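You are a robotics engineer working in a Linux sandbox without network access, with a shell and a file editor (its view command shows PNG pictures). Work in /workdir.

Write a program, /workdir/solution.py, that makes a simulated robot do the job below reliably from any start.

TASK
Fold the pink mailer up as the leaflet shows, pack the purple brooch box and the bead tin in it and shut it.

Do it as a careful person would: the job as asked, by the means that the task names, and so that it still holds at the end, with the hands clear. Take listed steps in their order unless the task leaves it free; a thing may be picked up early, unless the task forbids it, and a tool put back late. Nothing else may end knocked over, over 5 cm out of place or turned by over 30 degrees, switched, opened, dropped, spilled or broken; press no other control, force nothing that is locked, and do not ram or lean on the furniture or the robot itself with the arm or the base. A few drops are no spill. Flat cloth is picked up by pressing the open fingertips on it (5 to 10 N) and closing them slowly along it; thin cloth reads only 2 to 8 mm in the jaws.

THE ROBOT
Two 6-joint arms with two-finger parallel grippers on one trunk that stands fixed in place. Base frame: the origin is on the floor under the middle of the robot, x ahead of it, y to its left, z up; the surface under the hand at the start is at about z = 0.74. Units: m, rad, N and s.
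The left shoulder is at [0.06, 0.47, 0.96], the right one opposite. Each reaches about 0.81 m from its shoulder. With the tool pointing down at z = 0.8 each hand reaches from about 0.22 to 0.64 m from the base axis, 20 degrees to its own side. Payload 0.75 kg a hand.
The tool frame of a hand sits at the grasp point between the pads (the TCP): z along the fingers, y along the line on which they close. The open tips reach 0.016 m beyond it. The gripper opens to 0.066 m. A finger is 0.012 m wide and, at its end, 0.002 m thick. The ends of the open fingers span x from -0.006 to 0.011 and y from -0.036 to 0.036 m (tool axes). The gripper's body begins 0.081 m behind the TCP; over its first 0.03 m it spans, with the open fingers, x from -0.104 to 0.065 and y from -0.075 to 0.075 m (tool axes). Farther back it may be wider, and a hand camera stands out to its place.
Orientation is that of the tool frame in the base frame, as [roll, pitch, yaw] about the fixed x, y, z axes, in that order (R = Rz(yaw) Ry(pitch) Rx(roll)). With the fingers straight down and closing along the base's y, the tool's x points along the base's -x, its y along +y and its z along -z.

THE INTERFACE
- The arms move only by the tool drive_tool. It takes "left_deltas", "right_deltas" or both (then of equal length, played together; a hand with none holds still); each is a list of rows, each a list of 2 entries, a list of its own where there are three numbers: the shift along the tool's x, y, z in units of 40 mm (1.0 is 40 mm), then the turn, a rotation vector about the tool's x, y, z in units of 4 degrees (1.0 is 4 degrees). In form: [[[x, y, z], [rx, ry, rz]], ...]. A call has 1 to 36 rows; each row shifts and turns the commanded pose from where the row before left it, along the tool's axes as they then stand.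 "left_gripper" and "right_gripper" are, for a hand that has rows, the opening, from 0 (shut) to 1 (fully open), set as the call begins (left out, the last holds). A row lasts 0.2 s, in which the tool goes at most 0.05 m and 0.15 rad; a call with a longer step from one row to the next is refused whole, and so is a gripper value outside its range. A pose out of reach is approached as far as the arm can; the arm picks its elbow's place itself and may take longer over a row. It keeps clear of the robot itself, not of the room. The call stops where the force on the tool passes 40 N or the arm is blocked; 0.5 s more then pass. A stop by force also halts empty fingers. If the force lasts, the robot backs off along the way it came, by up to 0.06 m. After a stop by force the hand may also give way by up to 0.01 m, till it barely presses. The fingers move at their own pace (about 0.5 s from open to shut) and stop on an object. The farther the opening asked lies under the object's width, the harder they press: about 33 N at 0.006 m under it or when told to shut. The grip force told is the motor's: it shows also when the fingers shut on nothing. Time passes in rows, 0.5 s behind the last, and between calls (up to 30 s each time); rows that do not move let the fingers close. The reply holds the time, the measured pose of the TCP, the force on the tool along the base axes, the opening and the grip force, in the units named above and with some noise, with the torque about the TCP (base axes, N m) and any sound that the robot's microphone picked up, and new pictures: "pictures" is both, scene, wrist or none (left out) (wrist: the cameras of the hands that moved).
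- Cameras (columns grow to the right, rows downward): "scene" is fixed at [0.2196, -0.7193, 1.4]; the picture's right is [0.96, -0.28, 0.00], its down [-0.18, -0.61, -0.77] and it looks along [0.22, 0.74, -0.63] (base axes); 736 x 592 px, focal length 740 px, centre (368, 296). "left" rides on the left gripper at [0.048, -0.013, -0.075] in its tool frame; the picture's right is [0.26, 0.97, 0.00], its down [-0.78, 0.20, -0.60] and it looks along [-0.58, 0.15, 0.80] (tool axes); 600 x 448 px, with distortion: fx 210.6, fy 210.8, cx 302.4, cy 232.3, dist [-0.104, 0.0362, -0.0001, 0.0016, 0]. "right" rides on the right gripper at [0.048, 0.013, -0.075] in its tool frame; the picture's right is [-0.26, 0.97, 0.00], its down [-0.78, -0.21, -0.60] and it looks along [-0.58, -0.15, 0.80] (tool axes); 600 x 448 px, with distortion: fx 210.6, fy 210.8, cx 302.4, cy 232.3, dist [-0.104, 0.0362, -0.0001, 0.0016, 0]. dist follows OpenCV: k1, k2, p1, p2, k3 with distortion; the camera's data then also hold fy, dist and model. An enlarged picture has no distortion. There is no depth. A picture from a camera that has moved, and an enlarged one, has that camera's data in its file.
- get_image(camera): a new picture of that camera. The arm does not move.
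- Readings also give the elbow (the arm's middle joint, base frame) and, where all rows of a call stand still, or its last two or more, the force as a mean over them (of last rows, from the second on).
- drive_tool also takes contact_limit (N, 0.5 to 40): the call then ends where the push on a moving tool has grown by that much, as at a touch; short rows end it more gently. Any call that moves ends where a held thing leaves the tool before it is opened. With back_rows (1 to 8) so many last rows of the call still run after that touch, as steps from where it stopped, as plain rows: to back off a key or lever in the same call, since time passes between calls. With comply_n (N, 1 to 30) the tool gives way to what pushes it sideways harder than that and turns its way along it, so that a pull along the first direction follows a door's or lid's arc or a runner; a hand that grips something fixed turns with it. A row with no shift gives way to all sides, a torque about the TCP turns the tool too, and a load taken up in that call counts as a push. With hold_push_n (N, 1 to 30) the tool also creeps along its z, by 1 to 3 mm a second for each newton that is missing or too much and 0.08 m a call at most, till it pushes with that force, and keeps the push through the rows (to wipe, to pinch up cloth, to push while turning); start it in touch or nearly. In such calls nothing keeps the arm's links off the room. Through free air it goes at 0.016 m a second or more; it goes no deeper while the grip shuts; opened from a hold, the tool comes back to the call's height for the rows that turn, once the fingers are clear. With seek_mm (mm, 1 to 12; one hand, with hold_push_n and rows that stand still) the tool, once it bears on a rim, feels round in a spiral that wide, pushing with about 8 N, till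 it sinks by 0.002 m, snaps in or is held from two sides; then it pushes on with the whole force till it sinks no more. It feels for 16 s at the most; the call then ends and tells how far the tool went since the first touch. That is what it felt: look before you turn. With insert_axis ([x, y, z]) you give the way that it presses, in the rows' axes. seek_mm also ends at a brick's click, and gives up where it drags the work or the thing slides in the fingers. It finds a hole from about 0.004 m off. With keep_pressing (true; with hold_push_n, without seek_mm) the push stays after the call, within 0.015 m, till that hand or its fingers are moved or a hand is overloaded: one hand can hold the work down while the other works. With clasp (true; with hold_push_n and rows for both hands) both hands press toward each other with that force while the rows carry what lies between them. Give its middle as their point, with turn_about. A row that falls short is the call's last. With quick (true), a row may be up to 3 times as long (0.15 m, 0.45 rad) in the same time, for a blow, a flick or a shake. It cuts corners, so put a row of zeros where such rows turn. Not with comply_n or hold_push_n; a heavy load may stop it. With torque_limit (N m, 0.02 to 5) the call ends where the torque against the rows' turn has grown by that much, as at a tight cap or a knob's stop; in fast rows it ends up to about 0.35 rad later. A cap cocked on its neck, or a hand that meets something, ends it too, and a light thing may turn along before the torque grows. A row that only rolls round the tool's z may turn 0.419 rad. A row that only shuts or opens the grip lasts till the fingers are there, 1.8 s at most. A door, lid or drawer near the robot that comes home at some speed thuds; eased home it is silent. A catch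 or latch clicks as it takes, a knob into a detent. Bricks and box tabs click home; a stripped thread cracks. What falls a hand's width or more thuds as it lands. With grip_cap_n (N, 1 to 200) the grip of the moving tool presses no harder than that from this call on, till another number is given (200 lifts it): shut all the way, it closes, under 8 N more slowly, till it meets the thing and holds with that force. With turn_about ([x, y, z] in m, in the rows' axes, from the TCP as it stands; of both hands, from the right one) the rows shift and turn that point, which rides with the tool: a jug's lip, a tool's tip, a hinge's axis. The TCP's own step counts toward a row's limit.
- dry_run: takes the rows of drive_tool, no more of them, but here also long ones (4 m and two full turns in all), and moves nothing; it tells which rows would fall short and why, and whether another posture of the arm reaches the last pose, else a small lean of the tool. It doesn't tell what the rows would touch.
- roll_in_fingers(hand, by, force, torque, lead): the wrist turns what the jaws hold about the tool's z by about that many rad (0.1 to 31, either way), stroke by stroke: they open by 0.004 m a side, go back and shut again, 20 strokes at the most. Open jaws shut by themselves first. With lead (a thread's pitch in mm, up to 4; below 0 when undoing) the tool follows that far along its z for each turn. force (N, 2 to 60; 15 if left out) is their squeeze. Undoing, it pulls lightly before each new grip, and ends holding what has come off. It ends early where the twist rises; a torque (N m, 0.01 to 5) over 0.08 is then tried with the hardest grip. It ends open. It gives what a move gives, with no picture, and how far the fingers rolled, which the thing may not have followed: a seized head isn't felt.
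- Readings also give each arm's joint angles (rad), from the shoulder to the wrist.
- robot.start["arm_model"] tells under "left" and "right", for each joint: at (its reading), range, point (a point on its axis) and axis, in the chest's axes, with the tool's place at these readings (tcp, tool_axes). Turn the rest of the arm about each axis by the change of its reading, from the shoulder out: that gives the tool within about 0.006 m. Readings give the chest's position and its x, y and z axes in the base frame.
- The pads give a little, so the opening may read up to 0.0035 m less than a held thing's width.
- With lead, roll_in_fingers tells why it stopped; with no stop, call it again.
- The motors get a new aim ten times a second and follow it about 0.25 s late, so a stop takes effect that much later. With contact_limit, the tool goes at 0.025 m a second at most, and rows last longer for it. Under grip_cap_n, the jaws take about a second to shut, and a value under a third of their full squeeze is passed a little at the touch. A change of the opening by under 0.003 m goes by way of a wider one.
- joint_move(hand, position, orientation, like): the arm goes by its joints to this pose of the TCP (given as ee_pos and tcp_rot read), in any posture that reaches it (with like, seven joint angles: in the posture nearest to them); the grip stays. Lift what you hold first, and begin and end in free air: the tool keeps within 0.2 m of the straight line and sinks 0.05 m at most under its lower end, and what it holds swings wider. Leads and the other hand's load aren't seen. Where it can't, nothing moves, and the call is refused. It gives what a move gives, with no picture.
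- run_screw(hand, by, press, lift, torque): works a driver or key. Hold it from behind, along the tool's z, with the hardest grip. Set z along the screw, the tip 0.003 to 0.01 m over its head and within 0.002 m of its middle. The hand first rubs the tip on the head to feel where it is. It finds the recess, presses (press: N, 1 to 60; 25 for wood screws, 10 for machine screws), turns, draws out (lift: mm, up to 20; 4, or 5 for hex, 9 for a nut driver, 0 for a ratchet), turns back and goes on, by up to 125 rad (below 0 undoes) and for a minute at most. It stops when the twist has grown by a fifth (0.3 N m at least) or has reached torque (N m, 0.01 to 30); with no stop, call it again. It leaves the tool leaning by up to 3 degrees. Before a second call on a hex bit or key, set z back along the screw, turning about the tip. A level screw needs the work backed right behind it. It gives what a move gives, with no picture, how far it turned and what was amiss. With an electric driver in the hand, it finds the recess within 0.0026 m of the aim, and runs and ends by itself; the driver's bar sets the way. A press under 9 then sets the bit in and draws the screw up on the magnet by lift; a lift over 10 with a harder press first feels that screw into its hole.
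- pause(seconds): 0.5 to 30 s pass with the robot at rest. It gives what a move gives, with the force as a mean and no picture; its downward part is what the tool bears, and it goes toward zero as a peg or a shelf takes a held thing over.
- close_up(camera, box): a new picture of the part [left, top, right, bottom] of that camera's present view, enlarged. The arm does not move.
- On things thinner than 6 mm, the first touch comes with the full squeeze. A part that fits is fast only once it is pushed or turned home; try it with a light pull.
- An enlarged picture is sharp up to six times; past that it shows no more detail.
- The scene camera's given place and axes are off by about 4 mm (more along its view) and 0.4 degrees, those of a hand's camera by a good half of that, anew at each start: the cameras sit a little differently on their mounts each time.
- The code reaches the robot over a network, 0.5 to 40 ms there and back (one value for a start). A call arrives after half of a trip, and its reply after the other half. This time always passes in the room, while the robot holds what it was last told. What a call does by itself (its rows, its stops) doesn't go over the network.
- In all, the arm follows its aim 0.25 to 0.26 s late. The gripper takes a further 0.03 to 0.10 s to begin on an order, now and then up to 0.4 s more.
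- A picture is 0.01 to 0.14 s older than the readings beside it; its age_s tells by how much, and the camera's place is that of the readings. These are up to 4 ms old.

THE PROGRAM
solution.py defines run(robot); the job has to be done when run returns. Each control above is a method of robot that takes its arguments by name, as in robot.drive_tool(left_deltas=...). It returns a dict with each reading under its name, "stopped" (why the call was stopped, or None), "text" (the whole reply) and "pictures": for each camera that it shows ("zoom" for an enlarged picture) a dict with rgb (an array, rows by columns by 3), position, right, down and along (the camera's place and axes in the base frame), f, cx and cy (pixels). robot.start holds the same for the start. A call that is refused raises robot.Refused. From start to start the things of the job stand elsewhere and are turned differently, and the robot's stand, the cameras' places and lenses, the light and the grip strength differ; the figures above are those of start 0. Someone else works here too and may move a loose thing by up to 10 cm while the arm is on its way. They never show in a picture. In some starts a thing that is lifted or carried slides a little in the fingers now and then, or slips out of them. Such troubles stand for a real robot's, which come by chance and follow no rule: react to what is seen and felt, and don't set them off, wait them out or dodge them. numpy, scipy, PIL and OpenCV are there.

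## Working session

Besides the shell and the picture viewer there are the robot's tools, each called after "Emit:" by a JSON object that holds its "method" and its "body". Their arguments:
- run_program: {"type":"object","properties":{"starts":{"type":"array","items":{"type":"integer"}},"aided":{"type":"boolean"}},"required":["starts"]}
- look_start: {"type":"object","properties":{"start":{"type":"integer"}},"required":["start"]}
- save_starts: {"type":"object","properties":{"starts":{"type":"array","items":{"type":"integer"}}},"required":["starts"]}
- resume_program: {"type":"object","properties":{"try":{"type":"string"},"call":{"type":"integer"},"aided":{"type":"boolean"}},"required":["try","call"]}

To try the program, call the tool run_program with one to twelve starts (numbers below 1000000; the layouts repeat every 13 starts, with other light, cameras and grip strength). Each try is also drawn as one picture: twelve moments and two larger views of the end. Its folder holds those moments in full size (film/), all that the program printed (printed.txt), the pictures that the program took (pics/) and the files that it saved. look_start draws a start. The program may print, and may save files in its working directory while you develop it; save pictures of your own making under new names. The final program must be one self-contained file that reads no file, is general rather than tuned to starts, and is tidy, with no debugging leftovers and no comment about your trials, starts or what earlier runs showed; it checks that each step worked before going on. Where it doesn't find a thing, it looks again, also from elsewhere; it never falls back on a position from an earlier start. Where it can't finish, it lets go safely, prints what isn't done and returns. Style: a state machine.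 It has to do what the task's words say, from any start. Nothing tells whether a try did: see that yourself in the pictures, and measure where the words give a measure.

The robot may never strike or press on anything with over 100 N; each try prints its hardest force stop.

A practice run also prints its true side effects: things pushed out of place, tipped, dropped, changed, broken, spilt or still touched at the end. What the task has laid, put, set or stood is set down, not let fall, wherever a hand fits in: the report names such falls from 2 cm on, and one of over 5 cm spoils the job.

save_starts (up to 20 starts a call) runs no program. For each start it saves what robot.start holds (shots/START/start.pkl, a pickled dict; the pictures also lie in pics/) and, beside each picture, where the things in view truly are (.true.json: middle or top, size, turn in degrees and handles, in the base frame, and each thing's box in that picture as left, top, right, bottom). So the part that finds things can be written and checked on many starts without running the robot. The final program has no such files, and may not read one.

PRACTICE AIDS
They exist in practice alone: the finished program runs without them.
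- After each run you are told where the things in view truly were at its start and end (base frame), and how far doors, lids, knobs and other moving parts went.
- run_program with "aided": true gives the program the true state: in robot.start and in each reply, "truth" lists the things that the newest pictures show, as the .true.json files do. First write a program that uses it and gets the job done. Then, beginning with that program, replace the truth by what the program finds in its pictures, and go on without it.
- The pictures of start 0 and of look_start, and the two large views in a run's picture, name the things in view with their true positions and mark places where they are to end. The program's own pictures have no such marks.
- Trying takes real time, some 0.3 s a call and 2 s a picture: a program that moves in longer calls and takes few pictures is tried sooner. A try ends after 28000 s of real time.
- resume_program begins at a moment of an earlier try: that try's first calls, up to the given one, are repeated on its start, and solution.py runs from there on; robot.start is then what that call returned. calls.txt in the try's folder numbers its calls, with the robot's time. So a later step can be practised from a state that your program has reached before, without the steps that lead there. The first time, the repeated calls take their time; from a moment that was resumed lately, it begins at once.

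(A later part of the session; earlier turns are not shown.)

```bash
cd /workdir; ls; wc -l src/*.py; cat src/p0_head.py src/p1_arms.py
```

```text
build.py
dev
mont.py
o.sh
pics
runs
seq.sh
shots
solution.py
src
src_0300
src_0440
src_0535
src_0700
src_0740
src_0920
start0
tab.py
usedev.sh
v
  107 src/p0_head.py
  268 src/p1_arms.py
   68 src/p2_mailer.py
  296 src/p3_sight.py
  108 src/p4_moves.py
  113 src/p5_looks.py
  452 src/p6_steps.py
  139 src/p7_machine.py
 1551 total
"""Fold the pink mailer, pack the brooch box and the bead tin in it, and shut it.

Lengths are in mm and angles in degrees, joint angles apart. Work on the mailer is planned in its
own frame: the origin is on the table under the middle of its floor, u runs to the robot's right,
v toward the lid and z up.
"""
from collections import Counter
from enum import Enum

import cv2
import numpy as np
from scipy.ndimage import gaussian_filter1d
from scipy.spatial import cKDTree
from scipy.spatial.transform import Rotation

U, V, Z = np.eye(3)
LEFT, RIGHT = -1, 1
SIDES = (LEFT, RIGHT)
NAME = {LEFT: "left", RIGHT: "right"}
TABLE = 740.0


class Trouble(Exception):
    """A step cannot be carried out."""


class Slip(Trouble):
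    """What the jaws held has left them."""


# ---------------------------------------------------------------- geometry

def sin(degrees):
    return np.sin(np.radians(degrees))


def cos(degrees):
    return np.cos(np.radians(degrees))


def unit(vector):
    return np.asarray(vector, float) / np.linalg.norm(vector)


def wrap(degrees, period=360):
    return (degrees + period / 2) % period - period / 2


def turn(axis, degrees):
    x, y, z = axis
    cross = np.array([[0, -z, y], [z, 0, -x], [-y, x, 0]])
    return np.eye(3) + sin(degrees) * cross + (1 - cos(degrees)) * cross @ cross


def place(point=(0, 0, 0), axes=np.eye(3)):
    pose = np.eye(4)
    pose[:3, :3], pose[:3, 3] = axes, point
    return pose


def about(point, axis, degrees):
    axes = turn(axis, degrees)
    return place(point - axes @ point, axes)


def nudge(change):
    """The pose for a shift and a rotation vector."""
    return place(change[:3], Rotation.from_rotvec(change[3:], degrees=True).as_matrix())


def apply(pose, points):
    return np.asarray(points, float) @ pose[:3, :3].T + pose[:3, 3]


def inverse(pose):
    return place(-pose[:3, :3].T @ pose[:3, 3], pose[:3, :3].T)


def rotation_vector(axes):
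    return Rotation.from_matrix(axes).as_rotvec(degrees=True)


def gap(a, b):
    """The distance and the angle between two poses."""
    angle = np.arccos(np.clip((np.sum(a[:3, :3] * b[:3, :3]) - 1) / 2, -1, 1))
    return np.linalg.norm(a[:3, 3] - b[:3, 3]), np.degrees(angle)


def blend(a, b, share):
    swing = nudge(np.r_[0, 0, 0, share * rotation_vector(a[:3, :3].T @ b[:3, :3])])
    return place(a[:3, 3] + share * (b[:3, 3] - a[:3, 3]), a[:3, :3] @ swing[:3, :3])


def on_table(x, y, yaw):
    return place((x, y, TABLE), turn(Z, yaw))


def coordinates(frame):
    return frame[0, 3], frame[1, 3], np.degrees(np.arctan2(frame[1, 0], frame[0, 0]))


def block(low, high, spacing=16):
    """Points that fill a box."""
    ranges = [np.linspace(a, b, int(np.ceil((b - a) / spacing)) + 1) for a, b in zip(low, high)]
    return np.stack(np.meshgrid(*ranges), -1).reshape(-1, len(low))


# ---------------------------------------------------------------- arms

JOINTS = [0, 1, 3, 4, 5, 6]
JOINT_STIFFNESS = np.array([70, 280, 250, 78, 45, 12.0])    # N m / rad
FRICTION = np.array([0.11, 0.1, 0.29, 0.14, 0.19, 0.15])    # degrees by which a joint trails its aim
LOAD_FRICTION = np.array([0, 0.14, 0.03, 0.26, 0, 0])       # the same for each 100 mm of lever of the hand's weight
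SAG = np.array([0, 0.22, 0.17, 0.5, 0.38, 0])               # degrees for each 100 mm of that lever
USUAL_JOINTS = np.radians([40, 25, 90, 20, 60, 0])
OPEN = 66.0
TIP = np.array([2.0, 0.0, 16.0])                            # between the fingertips, tool frame
HULL = np.vstack([block((-4, -35, -15), (8, 35, 16)), block((-18, -52, -55), (20, 52, -20)),
                  block((-20, -72, -105), (20, 72, -70)), block((25, -25, -112), (65, 25, -78)),
                  block((-115, -24, -148), (-25, 24, -98), 24), block((-25, -25, -215), (25, 25, -105), 25)])


def tool(back, camera):
    """Tool axes for a hand whose wrist lies toward `back` and whose camera is toward `camera`."""
    z = -unit(back)
    x = unit(camera - z * (z @ camera))
    return np.c_[x, np.cross(z, x), z]


def finger(axes, toward, opening=OPEN):
    """The tip of the finger that stands toward a direction, in the tool frame."""
    return TIP + np.sign(axes[:, 1] @ toward) * opening / 2 * V


def at(point, axes, tip=TIP):
    return place(np.subtract(point, axes @ tip), axes)


class Hand:
    """One arm: its kinematics, its calibration and the aim that its motors have."""

    def __init__(self, side, start):
        self.name = NAME[side]
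        model = start["arm_model"][self.name]
        chest = np.array(start["chest position"])
        self.zero = np.array(model["at"])[JOINTS]
        self.limits = np.array(model["range"])[JOINTS]
        self.points = 1000 * (np.array(model["point"])[JOINTS] + chest)
        self.axes = np.array([unit(model["axis"][j]) for j in JOINTS])
        u, _, vt = np.linalg.svd(np.array(model["tool_axes"]).T)
        self.home = place(1000 * (model["tcp"] + chest), u @ vt)
        self.offsets = np.zeros(6)
        self.shift = np.zeros(3)
        self.mount = np.zeros(6)
        self.restart(start)

    def restart(self, reading):
        """At the start and after a stop, the motors aim so that the arm rests where it is."""
        self.joints = self.joints_read(reading)
        self.drift, self.bend, self.push = np.zeros(6), np.zeros(6), np.zeros(3)
        self.aim_at(self.joints, self.push)

    def chain(self, joints):
        """The tool's pose and the Jacobian at these joint angles."""
        axes, origin, points, directions = np.eye(3), np.zeros(3), [], []
        for point, axis, angle in zip(self.points, self.axes, np.degrees(joints - self.zero)):
            points.append(axes @ point + origin)
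            directions.append(axes @ axis)
            swing = turn(axis, angle)
            origin, axes = origin + axes @ (point - swing @ point), axes @ swing
        pose = place(origin, axes) @ self.home
        return pose, np.c_[np.cross(directions, pose[:3, 3] - np.array(points)), directions].T

    def invert(self, pose, joints):
        scale = np.array([1e-3, 1e-3, 1e-3, 1, 1, 1])
        for _ in range(40):
            now, jacobian = self.chain(joints)
            swing = np.radians(rotation_vector(pose[:3, :3] @ now[:3, :3].T))
            error, jacobian = scale * np.r_[pose[:3, 3] - now[:3, 3], swing], scale[:, None] * jacobian
            if np.abs(error).max() < 1e-5:
                return joints
            step = np.linalg.solve(jacobian.T @ jacobian + 1e-6 * np.eye(6), jacobian.T @ error)
            joints = joints + step * min(1, 0.4 / np.abs(step).max())
        raise Trouble(f"the {self.name} hand cannot reach its place")

    def pose_read(self, reading):
        axes = Rotation.from_euler("xyz", reading[self.name + "_tcp_rot"]).as_matrix()
        return place(1000 * np.array(reading[self.name + "_ee_pos"]), axes)

    def joints_read(self, reading):
        return self.invert(self.pose_read(reading), np.array(reading[self.name + "_joint angles"])[JOINTS])

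    def pose(self, joints):
        """Where the tool truly is when the joints read so."""
        return place(self.shift) @ self.chain(joints + self.offsets)[0]

    def solve(self, pose, near):
        joints = self.invert(place(-self.shift) @ pose, near + self.offsets) - self.offsets
        if np.any(joints < self.limits[:, 0]) or np.any(joints > self.limits[:, 1]):
            raise Trouble(f"the {self.name} arm cannot take the joint angles {np.degrees(joints).round()}")
        return joints

    def posture(self, pose):
        """The joints for a pose, with the wrist bent its usual way."""
        joints = self.invert(pose, USUAL_JOINTS)
        if joints[4] < 0:
            joints = joints * (1, 1, 1, 1, -1, 1) + (0, 0, 0, np.pi, 0, np.pi)
        return self.solve(pose, wrap(joints, 2 * np.pi))

    def between(self, start, end):
        """Joint angles on the straight way between two postures, a row apart."""
        count = 1
        while True:
            track = np.linspace(start, end, count + 1)
            poses = [self.pose(joints) for joints in track]
            size = max(np.max(np.divide(gap(a, b), (35, 7))) for a, b in zip(poses, poses[1:]))
            if size <= 1:
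                return list(track[1:])
            count = int(count * size) + 1

    def routes(self, pose, detours):
        """Joint tracks to a pose: the straight one first, then ones that step aside at either end or both."""
        start, end = self.joints, self.posture(pose)
        yield [start] + self.between(start, end)
        for detour in detours:
            for ends in (start,), (end,), (start, end):
                try:
                    stops = [start] + [self.solve(place(detour) @ self.pose(joints), joints) for joints in ends] + [end]
                except Trouble:
                    continue
                yield [start] + [joints for leg in zip(stops, stops[1:]) for joints in self.between(*leg)]

    def room(self, joints, obstacles):
        """The hand's distance from the obstacles, the table and the robot's stand."""
        x, y, z = apply(self.pose(joints), HULL).T
        stand = np.hypot(np.maximum(x - 174, 0), np.maximum(z - TABLE - 95, 0))
        return min(obstacles.query(np.c_[x, y, z], distance_upper_bound=40)[0].min(), z.min() - TABLE, stand.min())

    def freedom(self, joints):
        """The degrees to the nearest joint limit or to a straight wrist."""
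        return np.degrees(min(np.abs(joints[:, None] - self.limits).min(), abs(joints[4])))

    def aim_at(self, joints, force):
        """The pose to command for these joints: ahead of them by sag, friction and the wanted push."""
        pose, jacobian = self.chain(joints)
        bend = jacobian.T @ np.r_[force, np.cross(pose[:3, :3] @ TIP, force)] / 1000 / JOINT_STIFFNESS
        self.drift = np.clip(self.drift + np.degrees(joints + bend - self.joints - self.bend) / 0.15, -1, 1)
        self.joints, self.bend = joints, bend
        levers = (jacobian[2] + np.cross(jacobian[3:].T, -120 * pose[:3, 2])[:, 2]) / 100
        ahead = SAG * levers + (FRICTION + LOAD_FRICTION * np.abs(levers)) * self.drift
        self.aim = self.chain(joints + bend + np.radians(ahead))[0]
        return self.aim


def divide(legs, step, swing):
    """Cuts legs, a pair of poses a hand, into equally many pieces and gives the pose after each."""
    count = max(1, int(np.ceil(np.max(np.array([gap(*leg) for leg in legs.values()]) / (step, swing)) - 0.01)))
    return {side: [blend(*leg, k / count) for k in range(1, count + 1)] for side, leg in legs.items()}


def row(start, end):
    step = inverse(start) @ end
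    return [(step[:3, 3] / 40).tolist(), (rotation_vector(step[:3, :3]) / 4).tolist()]


class Arms:
    """Moves both hands. Poses and pushes are given in `frame`, in dicts by side."""

    def __init__(self, robot):
        self.robot = robot
        self.reading = robot.start
        self.hands = {side: Hand(side, robot.start) for side in SIDES}
        self.frame = np.eye(4)
        self.aligned = False
        self.clicks = 0

    def note_down(self, reading):
        self.reading = reading
        self.clicks += reading["text"].count("click")

    def wanted(self, side):
        hand = self.hands[side]
        return inverse(self.frame) @ hand.pose(hand.joints)

    def reached(self, side):
        hand = self.hands[side]
        return inverse(self.frame) @ hand.pose(hand.joints_read(self.reading))

    def width(self, side):
        return 1000 * self.reading[NAME[side] + "_width"]

    def felt(self, side):
        return np.linalg.norm(self.reading[NAME[side] + "_contact_force"])

    def move(self, paths, step=20, swing=7, **options):
        """Goes in straight lines from pose to pose, at most `step` mm and `swing` degrees a row."""
        paths = {side: path if isinstance(path, list) else [path] for side, path in paths.items()}
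        tracks = {side: [self.hands[side].joints] for side in paths}
        for index in range(max(map(len, paths.values()))):
            legs = {side: (self.hands[side].pose(tracks[side][-1]), self.frame @ path[min(index, len(path) - 1)])
                    for side, path in paths.items()}
            for side, poses in divide(legs, step, swing).items():
                for pose in poses:
                    tracks[side].append(self.hands[side].solve(pose, tracks[side][-1]))
        self.play({side: track[1:] for side, track in tracks.items()}, **options)

    def travel(self, poses, obstacles, **options):
        """Goes by the joints through free air, making a detour where obstacles are near the way."""
        tracks = {}
        for side, pose in poses.items():
            hand, other = self.hands[side], self.hands[-side]
            others = [other.pose(other.joints)] if -side not in poses else [self.frame @ poses[-side]]
            tree = cKDTree(np.vstack([obstacles] + [apply(pose, HULL) for pose in others]))
            tracks[side], best = None, -np.inf
            for track in hand.routes(self.frame @ pose, [self.frame[:3, :3] @ way * size for size in (50, 110)
                                                         for way in (Z, (side, -0.3, 0.5), (side / 2, -1, 0.3))]):
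                room = np.array([hand.room(joints, tree) for joints in track])
                tips = np.array([apply(hand.pose(joints), TIP) for joints in track])
                needed = [room[end] + 0.15 * np.linalg.norm(tips - tips[end], axis=1) for end in (0, -1)]
                spare = np.min(room - np.minimum(np.min(needed, 0), 25))
                if spare > best + 2:
                    tracks[side], best = track[1:], spare
                if spare > -2:
                    break
        self.play(tracks, **options)

    def play(self, tracks, push=None, grip=None, stay=0, **options):
        """Sends joint tracks; a push lasts till another is given."""
        aims = {side: [self.hands[side].aim] for side in tracks}
        length = max(map(len, tracks.values())) + stay
        before = {side: self.hands[side].push for side in tracks}
        for side, force in (push or {}).items():
            self.hands[side].push = self.frame[:3, :3] @ force
        for index in range(length):
            share, legs = min(1, (index + 1) / min(3, length)), {}
            for side, track in tracks.items():
                hand = self.hands[side]
                force = before[side] + share * (hand.push - before[side])
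                legs[side] = aims[side][-1], hand.aim_at(track[min(index, len(track) - 1)], force)
            for side, poses in divide(legs, 48, 8.3).items():
                aims[side] += poses
        rows = {side: [row(*leg) for leg in zip(poses, poses[1:])] for side, poses in aims.items()}
        options.update({NAME[side] + "_gripper": opening / OPEN for side, opening in (grip or {}).items()})
        for first in range(0, max(map(len, rows.values())), 36):
            deltas = {NAME[side] + "_deltas": rows[side][first:first + 36] for side in rows}
            try:
                self.note_down(self.robot.drive_tool(**deltas, **options))
                stopped = self.reading["stopped"] or "out of reach" in self.reading["text"] and "a pose is out of reach"
            except self.robot.Refused as refusal:
                stopped = str(refusal)
            if stopped:
                for side in rows:
                    self.hands[side].restart(self.reading)
                self.aligned = False
                raise (Slip if "left the tool" in stopped else Trouble)(stopped)

    def align(self):
        """Rows are steps from the commanded pose, which no reading tells: this sets it to a known one."""
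        if self.aligned:
            return
        self.aligned = True
        for hand in self.hands.values():
            hand.restart(self.reading)
            try:
                self.note_down(self.robot.joint_move(
                    hand=hand.name, position=(hand.aim[:3, 3] / 1000).tolist(),
                    orientation=Rotation.from_matrix(hand.aim[:3, :3]).as_euler("xyz").tolist(),
                    like=list(self.reading[hand.name + "_joint angles"])))
            except self.robot.Refused as refusal:
                print(f"The {hand.name} arm keeps its aim: {refusal}")

    def wait(self, seconds):
        self.note_down(self.robot.pause(seconds=seconds))
```

```bash
cd /workdir; cat src/p2_mailer.py src/p4_moves.py src/p5_looks.py
```

```text
# ---------------------------------------------------------------- the mailer

CARD = 2.8
HALF_WIDTH, HALF_DEPTH, WALL = 98.3, 61.5, 61.0
EAR_ROOT, EAR_TIP = 95.0, 153.0
TOP_ROOT, INNER_ROOT, INNER_TIP = 159.3, 166.2, 226.2
LID_ROOT, TUCK_ROOT, TUCK_TIP = 122.7, 241.8, 297.3
WING_ROOT, WING_TIP = 86.5, 139.5


def mirrored(half):
    return half + [(-u, v) for u, v in half[::-1]]


def panels():
    """Each panel's parent, a point of its crease, the way it lies from there, and its outline."""
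    table = {
        "floor": (None, (0, 0), V, mirrored([(HALF_WIDTH, -HALF_DEPTH), (HALF_WIDTH, HALF_DEPTH)])),
        "front": ("floor", (0, -HALF_DEPTH), -V,
                  mirrored([(4, -113), (9, -117), (11, -122.5), (EAR_ROOT, -122.5), (EAR_ROOT, -HALF_DEPTH)])),
        "back": ("floor", (0, HALF_DEPTH), V, mirrored([(EAR_ROOT, HALF_DEPTH), (EAR_ROOT, LID_ROOT)])),
        "lid": ("back", (0, LID_ROOT), V, mirrored([(WING_ROOT, LID_ROOT), (WING_ROOT, TUCK_ROOT)])),
        "tuck": ("lid", (0, TUCK_ROOT), V,
                 mirrored([(82.8, TUCK_ROOT), (83, 274.5), (81.4, 283), (76.5, 290.6), (69.3, 296), (61, TUCK_TIP)])),
    }
    ear = [(EAR_ROOT, 64), (EAR_TIP, 68.6), (EAR_TIP, 104.6), (128, 118.3), (EAR_ROOT, 120.5)]
    halves = {
        "wing": ("lid", WING_ROOT, [(WING_ROOT, 124.5), (96, 126.3), (104.6, 130.8), (113.4, 138), (122, 147.8),
                                    (130.9, 161.2), (WING_TIP, 175), (WING_TIP, 218), (WING_ROOT, 235.8)]),
        "back ear": ("back", EAR_ROOT, ear),
        "front ear": ("front", EAR_ROOT, [(u, -v) for u, v in ear]),
        "outer": ("floor", HALF_WIDTH, [(HALF_WIDTH, -63), (TOP_ROOT, -63), (TOP_ROOT, 63), (HALF_WIDTH, 63)]),
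        "top": ("outer", TOP_ROOT, [(TOP_ROOT, -59), (INNER_ROOT, -58.7), (INNER_ROOT, 58.7), (TOP_ROOT, 59)]),
        "inner": ("top", INNER_ROOT, [(INNER_ROOT, -58.7), (INNER_TIP, -55.9), (INNER_TIP, 55.9), (INNER_ROOT, 58.7)]),
    }
    for side in SIDES:
        for name, (parent, root, outline) in halves.items():
            table[name, side] = ((parent, side) if parent in halves else parent, (side * root, 0), side * U,
                                 [(side * u, v) for u, v in outline])
    return table


PANELS = panels()
CREASES = [name for name in PANELS if name != "floor"]


def filling(outline, spacing):
    """Points in the middle of the card that fill a panel."""
    outline = np.array(outline, np.float32)
    points = block(outline.min(0), outline.max(0), spacing)
    inside = [cv2.pointPolygonTest(outline, point, True) > -1 for point in points.tolist()]
    return np.c_[points[inside], np.full(sum(inside), CARD / 2)]


FILLING = {name: filling(outline, 9) for name, (_, _, _, outline) in PANELS.items()}


def folded(angles):
    """The pose of each panel in the mailer's frame; a panel's own frame is that of the flat blank."""
    poses = {}
    for name, (parent, root, way, _) in PANELS.items():
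        if parent is None:
            poses[name] = np.eye(4)
        else:
            poses[name] = poses[parent] @ about(np.r_[root, CARD / 2], np.cross(way, Z), angles.get(name, 0))
    return poses


# ---------------------------------------------------------------- ways of handling card

NO_PUSH = np.zeros(3)


def leaning(side, lean, toward_lid=0):
    """The direction from fingertips to wrist, leaning outward and turned toward the lid."""
    return np.array([side * sin(lean) * cos(toward_lid), sin(lean) * sin(toward_lid), cos(lean)])


def sweep(start, end, step=15):
    return np.linspace(start, end, int(np.ceil(abs(end - start) / step)) + 1)[1:]


class Folder:
    """The moves that the steps of the job are made of."""

    def __init__(self, robot):
        self.arms = Arms(robot)
        self.angles = {name: 0.0 for name in CREASES}

    def tip(self, side, tip=TIP):
        return apply(self.arms.reached(side), tip)

    def card(self):
        return np.vstack([apply(pose, FILLING[name]) for name, pose in standing(self.arms.frame, self.angles).items()])

    def travel(self, poses, **options):
        self.arms.travel(poses, self.card(), **options)

    def shift(self, side, by, **options):
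        return self.arms.move({side: place(by) @ self.arms.wanted(side)}, **options)

    def rise(self, *sides, height=90):
        """Lets go of any push and takes the fingertips straight up."""
        poses = {side: self.arms.wanted(side) for side in sides}
        paths = {side: place(Z * max(0, height - apply(pose, TIP)[2])) @ pose for side, pose in poses.items()}
        self.arms.move(paths, step=30, push={side: NO_PUSH for side in sides})

    def land(self, side, spot, axes, level, tip=TIP):
        """Comes down on a surface at about this level and tells where it was met."""
        self.arms.move({side: at((*spot, level + 7), axes, tip)}, push={side: NO_PUSH})
        self.arms.move({side: at((*spot, level - 1), axes, tip)}, step=4, push={side: -3 * Z}, stay=1)
        return self.tip(side, tip)[2]

    def hold(self, side, spot, back, force=16, entry=(0, 0, 75), level=CARD + 2.5, camera=Z):
        """Pins the mailer to the table with the fingertips."""
        axes = tool(back, camera)
        self.travel({side: at(np.r_[spot, level] + entry, axes)}, grip={side: 0})
        met = self.land(side, spot, axes, level)
        if met > level + 5:
            raise Trouble("the fingers meet something above the place to hold")
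        self.arms.move({side: at((*spot, met), axes)}, push={side: -force * Z}, stay=2)

    def let_go(self, side, by=(0, 0, 80)):
        self.shift(side, 8 * Z, push={side: NO_PUSH})
        self.shift(side, by)

    def work(self, side, path, push, bracing=1.0, **options):
        """Moves one hand against the card while the other, which holds the mailer, braces against its push."""
        arms, path = self.arms, path if isinstance(path, list) else [path]
        held, brace = arms.wanted(-side), np.r_[-bracing * push[:2], arms.hands[-side].push[2]]
        for _ in range(4):
            try:
                return arms.move({side: path, -side: held}, push={side: push, -side: brace}, **options)
            except Slip:
                path = path[np.argmin([gap(pose, arms.reached(side))[0] for pose in path]):]
        raise Trouble("the card keeps slipping from the fingers")

    def insist(self, side, ways, rounds, most=16):
        """Keeps a hand at its place along some directions, against the card's spring, while a crease gives."""
        arms = self.arms
        for _ in range(rounds):
            off = self.tip(side) - apply(arms.wanted(side), TIP)
            push = arms.frame[:3, :3].T @ arms.hands[side].push - 0.3 * sum(way * (way @ off) for way in ways)
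            arms.move({side: arms.wanted(side)}, push={side: push * min(1, most / np.linalg.norm(push))}, stay=2)

    def pry(self, side, root, way, length, camera, top, force=8, lean=0):
        """Lifts a flat flap by the friction of a fingertip on its edge, till it keeps some of the bend."""
        axes = tool(way * sin(13) + leaning(side, lean), camera)
        tip = finger(axes, way)

        def along(angle):
            return way * cos(angle) + Z * sin(angle)

        def on_arc(angle, radius=length):
            return at(root + radius * along(angle) + level * Z, axes, tip)

        outside = root + way * (length + 6)
        self.travel({side: at(outside + 45 * Z, axes, tip)}, grip={side: OPEN})
        level = self.land(side, outside[:2], axes, 1.5, tip) - 0.3
        self.work(side, on_arc(0, length - 1), -9 * way - 5.5 * Z, bracing=0.5, step=2, stay=2)
        self.work(side, [on_arc(angle) for angle in sweep(0, top, 8)], -force * along(top / 2), bracing=0.7, step=9)
        self.arms.wait(2)
        self.work(side, on_arc(top - 8, length + 16), NO_PUSH)

    def scoop(self, side, root, way, length, axes, depth=15):
        """Slides the lower finger along the table under a raised edge; gives the poses that carry it round the crease."""
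        tip = finger(axes, way)

        def on_arc(angle, radius=length - depth):
            return at(root + radius * (way * cos(angle) + Z * sin(angle)) + level * cos(angle) * Z, axes, tip)

        outside = root + way * (length + 9)
        self.travel({side: at(outside + 7 * way + 50 * Z, axes, tip)}, grip={side: OPEN})
        level = self.land(side, outside[:2], axes, 2.5, tip) + 4
        self.work(side, [on_arc(0, length + 7), on_arc(0)], NO_PUSH, step=6)
        return on_arc
# ---------------------------------------------------------------- looking

# Viewpoints of the right hand: fingertips, way to the wrist, way to the camera. The left hand mirrors them.
SURVEY = [((125, -40, 190), (0.35, -0.35, 1), V), ((150, 40, 110), leaning(1, 45), V),
          ((150, 100, 90), leaning(1, 40, -12), U), ((150, 130, 110), leaning(1, 25, 20), U),
          ((120, 140, 120), leaning(1, 20, 30), -V), ((150, 20, 100), leaning(1, 48, -12), -V),
          ((130, 20, 130), leaning(1, 12, -50), -V), ((160, 0, 120), leaning(1, 20, -40), U),
          ((270, -20, 190), (0.2, -0.2, 1), V + U)]
LOOKS = [[((190, 8, 185), (0.45, 0, 1), U), ((140, -105, 200), (0.15, -0.6, 1), 0.3 * U - V)],
         [((230, -40, 200), (0.45, -0.2, 1), U - 0.5 * V), ((125, -75, 230), (0.35, -0.45, 1), V)],
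         [((220, 25, 260), (0.4, 0, 1), U), ((190, -90, 290), (0.2, -0.4, 1), 0.6 * U - V)]]
SEARCHES = [((320, -30, 220), (0.1, -0.35, 1), -V), ((280, -40, 240), (0.35, -0.45, 1), V + 1.2 * U),
            ((420, 30, 250), (0.1, -0.1, 1), -V), ((150, -60, 250), (0.35, -0.45, 1), V)]


class Watcher(Folder):
    """Keeps track of the mailer and of the things to pack."""

    def __init__(self, robot):
        super().__init__(robot)
        self.cameras = {side: Camera(NAME[side], robot.start, hand) for side, hand in self.arms.hands.items()}
        self.scene = Camera("scene", robot.start)
        self.views = [View(camera, robot.start["pictures"][camera.name]) for camera in (self.scene, *self.cameras.values())]
        self.whole_scene = self.views[0]
        self.places = {}

    def view(self, camera):
        return View(camera, self.arms.robot.get_image(camera=camera.name)["pictures"][camera.name])

    def close_view(self):
        """The part of the scene that the mailer can fill, enlarged."""
        room = np.vstack([block((-250, -140, 0), (250, 310, 0), 500), block((-150, -20, 300), (150, 160, 300), 500)])
        pixels = np.clip(self.whole_scene.project(apply(self.arms.frame, room)), 0, self.whole_scene.size)
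        box = np.r_[pixels.min(0), pixels.max(0)].astype(int).tolist()
        if min(box[2] - box[0], box[3] - box[1]) < 60:
            return self.view(self.scene)
        return View(self.scene, self.arms.robot.close_up(camera="scene", box=box)["pictures"]["zoom"])

    def views_from(self, frame, viewpoint):
        """Takes both hands to a viewpoint that is given in `frame`, and a picture with each."""
        poses = {}
        for side in SIDES:
            tip, back, camera = np.multiply(viewpoint, (side, 1, 1))
            poses[side] = inverse(self.arms.frame) @ frame @ at(tip, tool(back, camera))
        self.travel(poses, grip={side: OPEN for side in SIDES}, stay=2)
        return [self.view(camera) for camera in self.cameras.values()]

    def survey(self):
        """Finds the flat blank, views it from many sides and calibrates arms and cameras on it."""
        self.arms.align()
        for side, hand in self.arms.hands.items():
            hand.offsets, hand.shift, self.cameras[side].error = np.zeros(6), np.zeros(3), np.zeros(6)
        self.arms.frame = search_place(self.views, on_table(340, 50, -90), {}, 220, 60, 20)
        x, y, _ = coordinates(self.arms.frame)
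        frame = on_table(np.clip(x, 290, 340), np.clip(y / 3, -35, 35), -90)
        views = [view for viewpoint in SURVEY for view in self.views_from(frame, viewpoint)]
        self.views = [self.view(self.scene)] + views[-4:]
        views.append(self.close_view())
        frame = search_place(views[::3], self.arms.frame, {}, 30, 10, 8)
        self.arms.frame, shares = calibrate([self.scene, *self.cameras.values()], views, frame)
        self.note(f'survey {np.round(shares, 2).tolist()}', False)
        if np.sort(shares)[2] < 0.55:
            raise Trouble("the views of the blank do not agree")
        for thing in THINGS:
            self.find(thing)

    def locked(self, side):
        return self.angles["outer", side] > 78 and self.angles["top", side] + self.angles["inner", side] > 135

    def look(self):
        """Measures the mailer's place and all its creases; where they aren't found, again from elsewhere."""
        loose = [side for side in SIDES if not self.locked(side)]
        parts = ["back", "front"] * (len(loose) == 2) + ["lid", "tuck"]
        parts += [(name, side) for name in ("outer", "wing") for side in SIDES]
        parts += [(name, side) for name in ("back ear", "front ear") for side in loose]
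        self.arms.align()
        for viewpoints in LOOKS:
            x, y, yaw = coordinates(self.arms.frame)
            frame = on_table(np.clip(x, 340, 440), np.clip(y / 2, -50, 50), np.clip(yaw, -98, -82))
            self.views = [view for viewpoint in viewpoints for view in self.views_from(frame, viewpoint)]
            self.views.append(self.close_view())
            fits = []
            for distance, swing, step in (0, 0, 8), (40, 12, 8), (140, 40, 14):
                frame = search_place(self.views, self.arms.frame, self.angles, distance, swing, step)
                fits.append(fit_mailer(self.views, frame, self.angles, parts))
                if fits[-1][2] > 0.82:
                    break
            frame, angles, share = max(fits, key=lambda fit: fit[2])
            self.fitted(frame, angles, [fit[2] for fit in fits])
            if share > 0.4:
                self.arms.frame, self.angles = frame, angles
                for side in filter(self.locked, SIDES):
                    self.angles.update({**flap(side, 90, 180), ("back ear", side): 90, ("front ear", side): 90})
            if share > 0.7:
                return
        raise Trouble("the mailer is not to be seen as it should be")

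    def sighted(self, thing):
        """Whether the last views show a thing; its pose is noted."""
        pose, score = search_thing(self.views, thing, (150, -560), (640, 640), 3)
        if score > 0.42:
            self.places[thing] = pose
        return score > 0.42

    def find(self, thing):
        """A thing's pose, from the last views or else from new ones."""
        viewpoints = iter(SEARCHES)
        while not self.sighted(thing):
            viewpoint = next(viewpoints, None)
            if viewpoint is None:
                raise Trouble(f"the {thing} is not to be seen")
            self.views = self.views_from(on_table(330, 0, -90), viewpoint) + [self.view(self.scene)]
        return self.places[thing]
```

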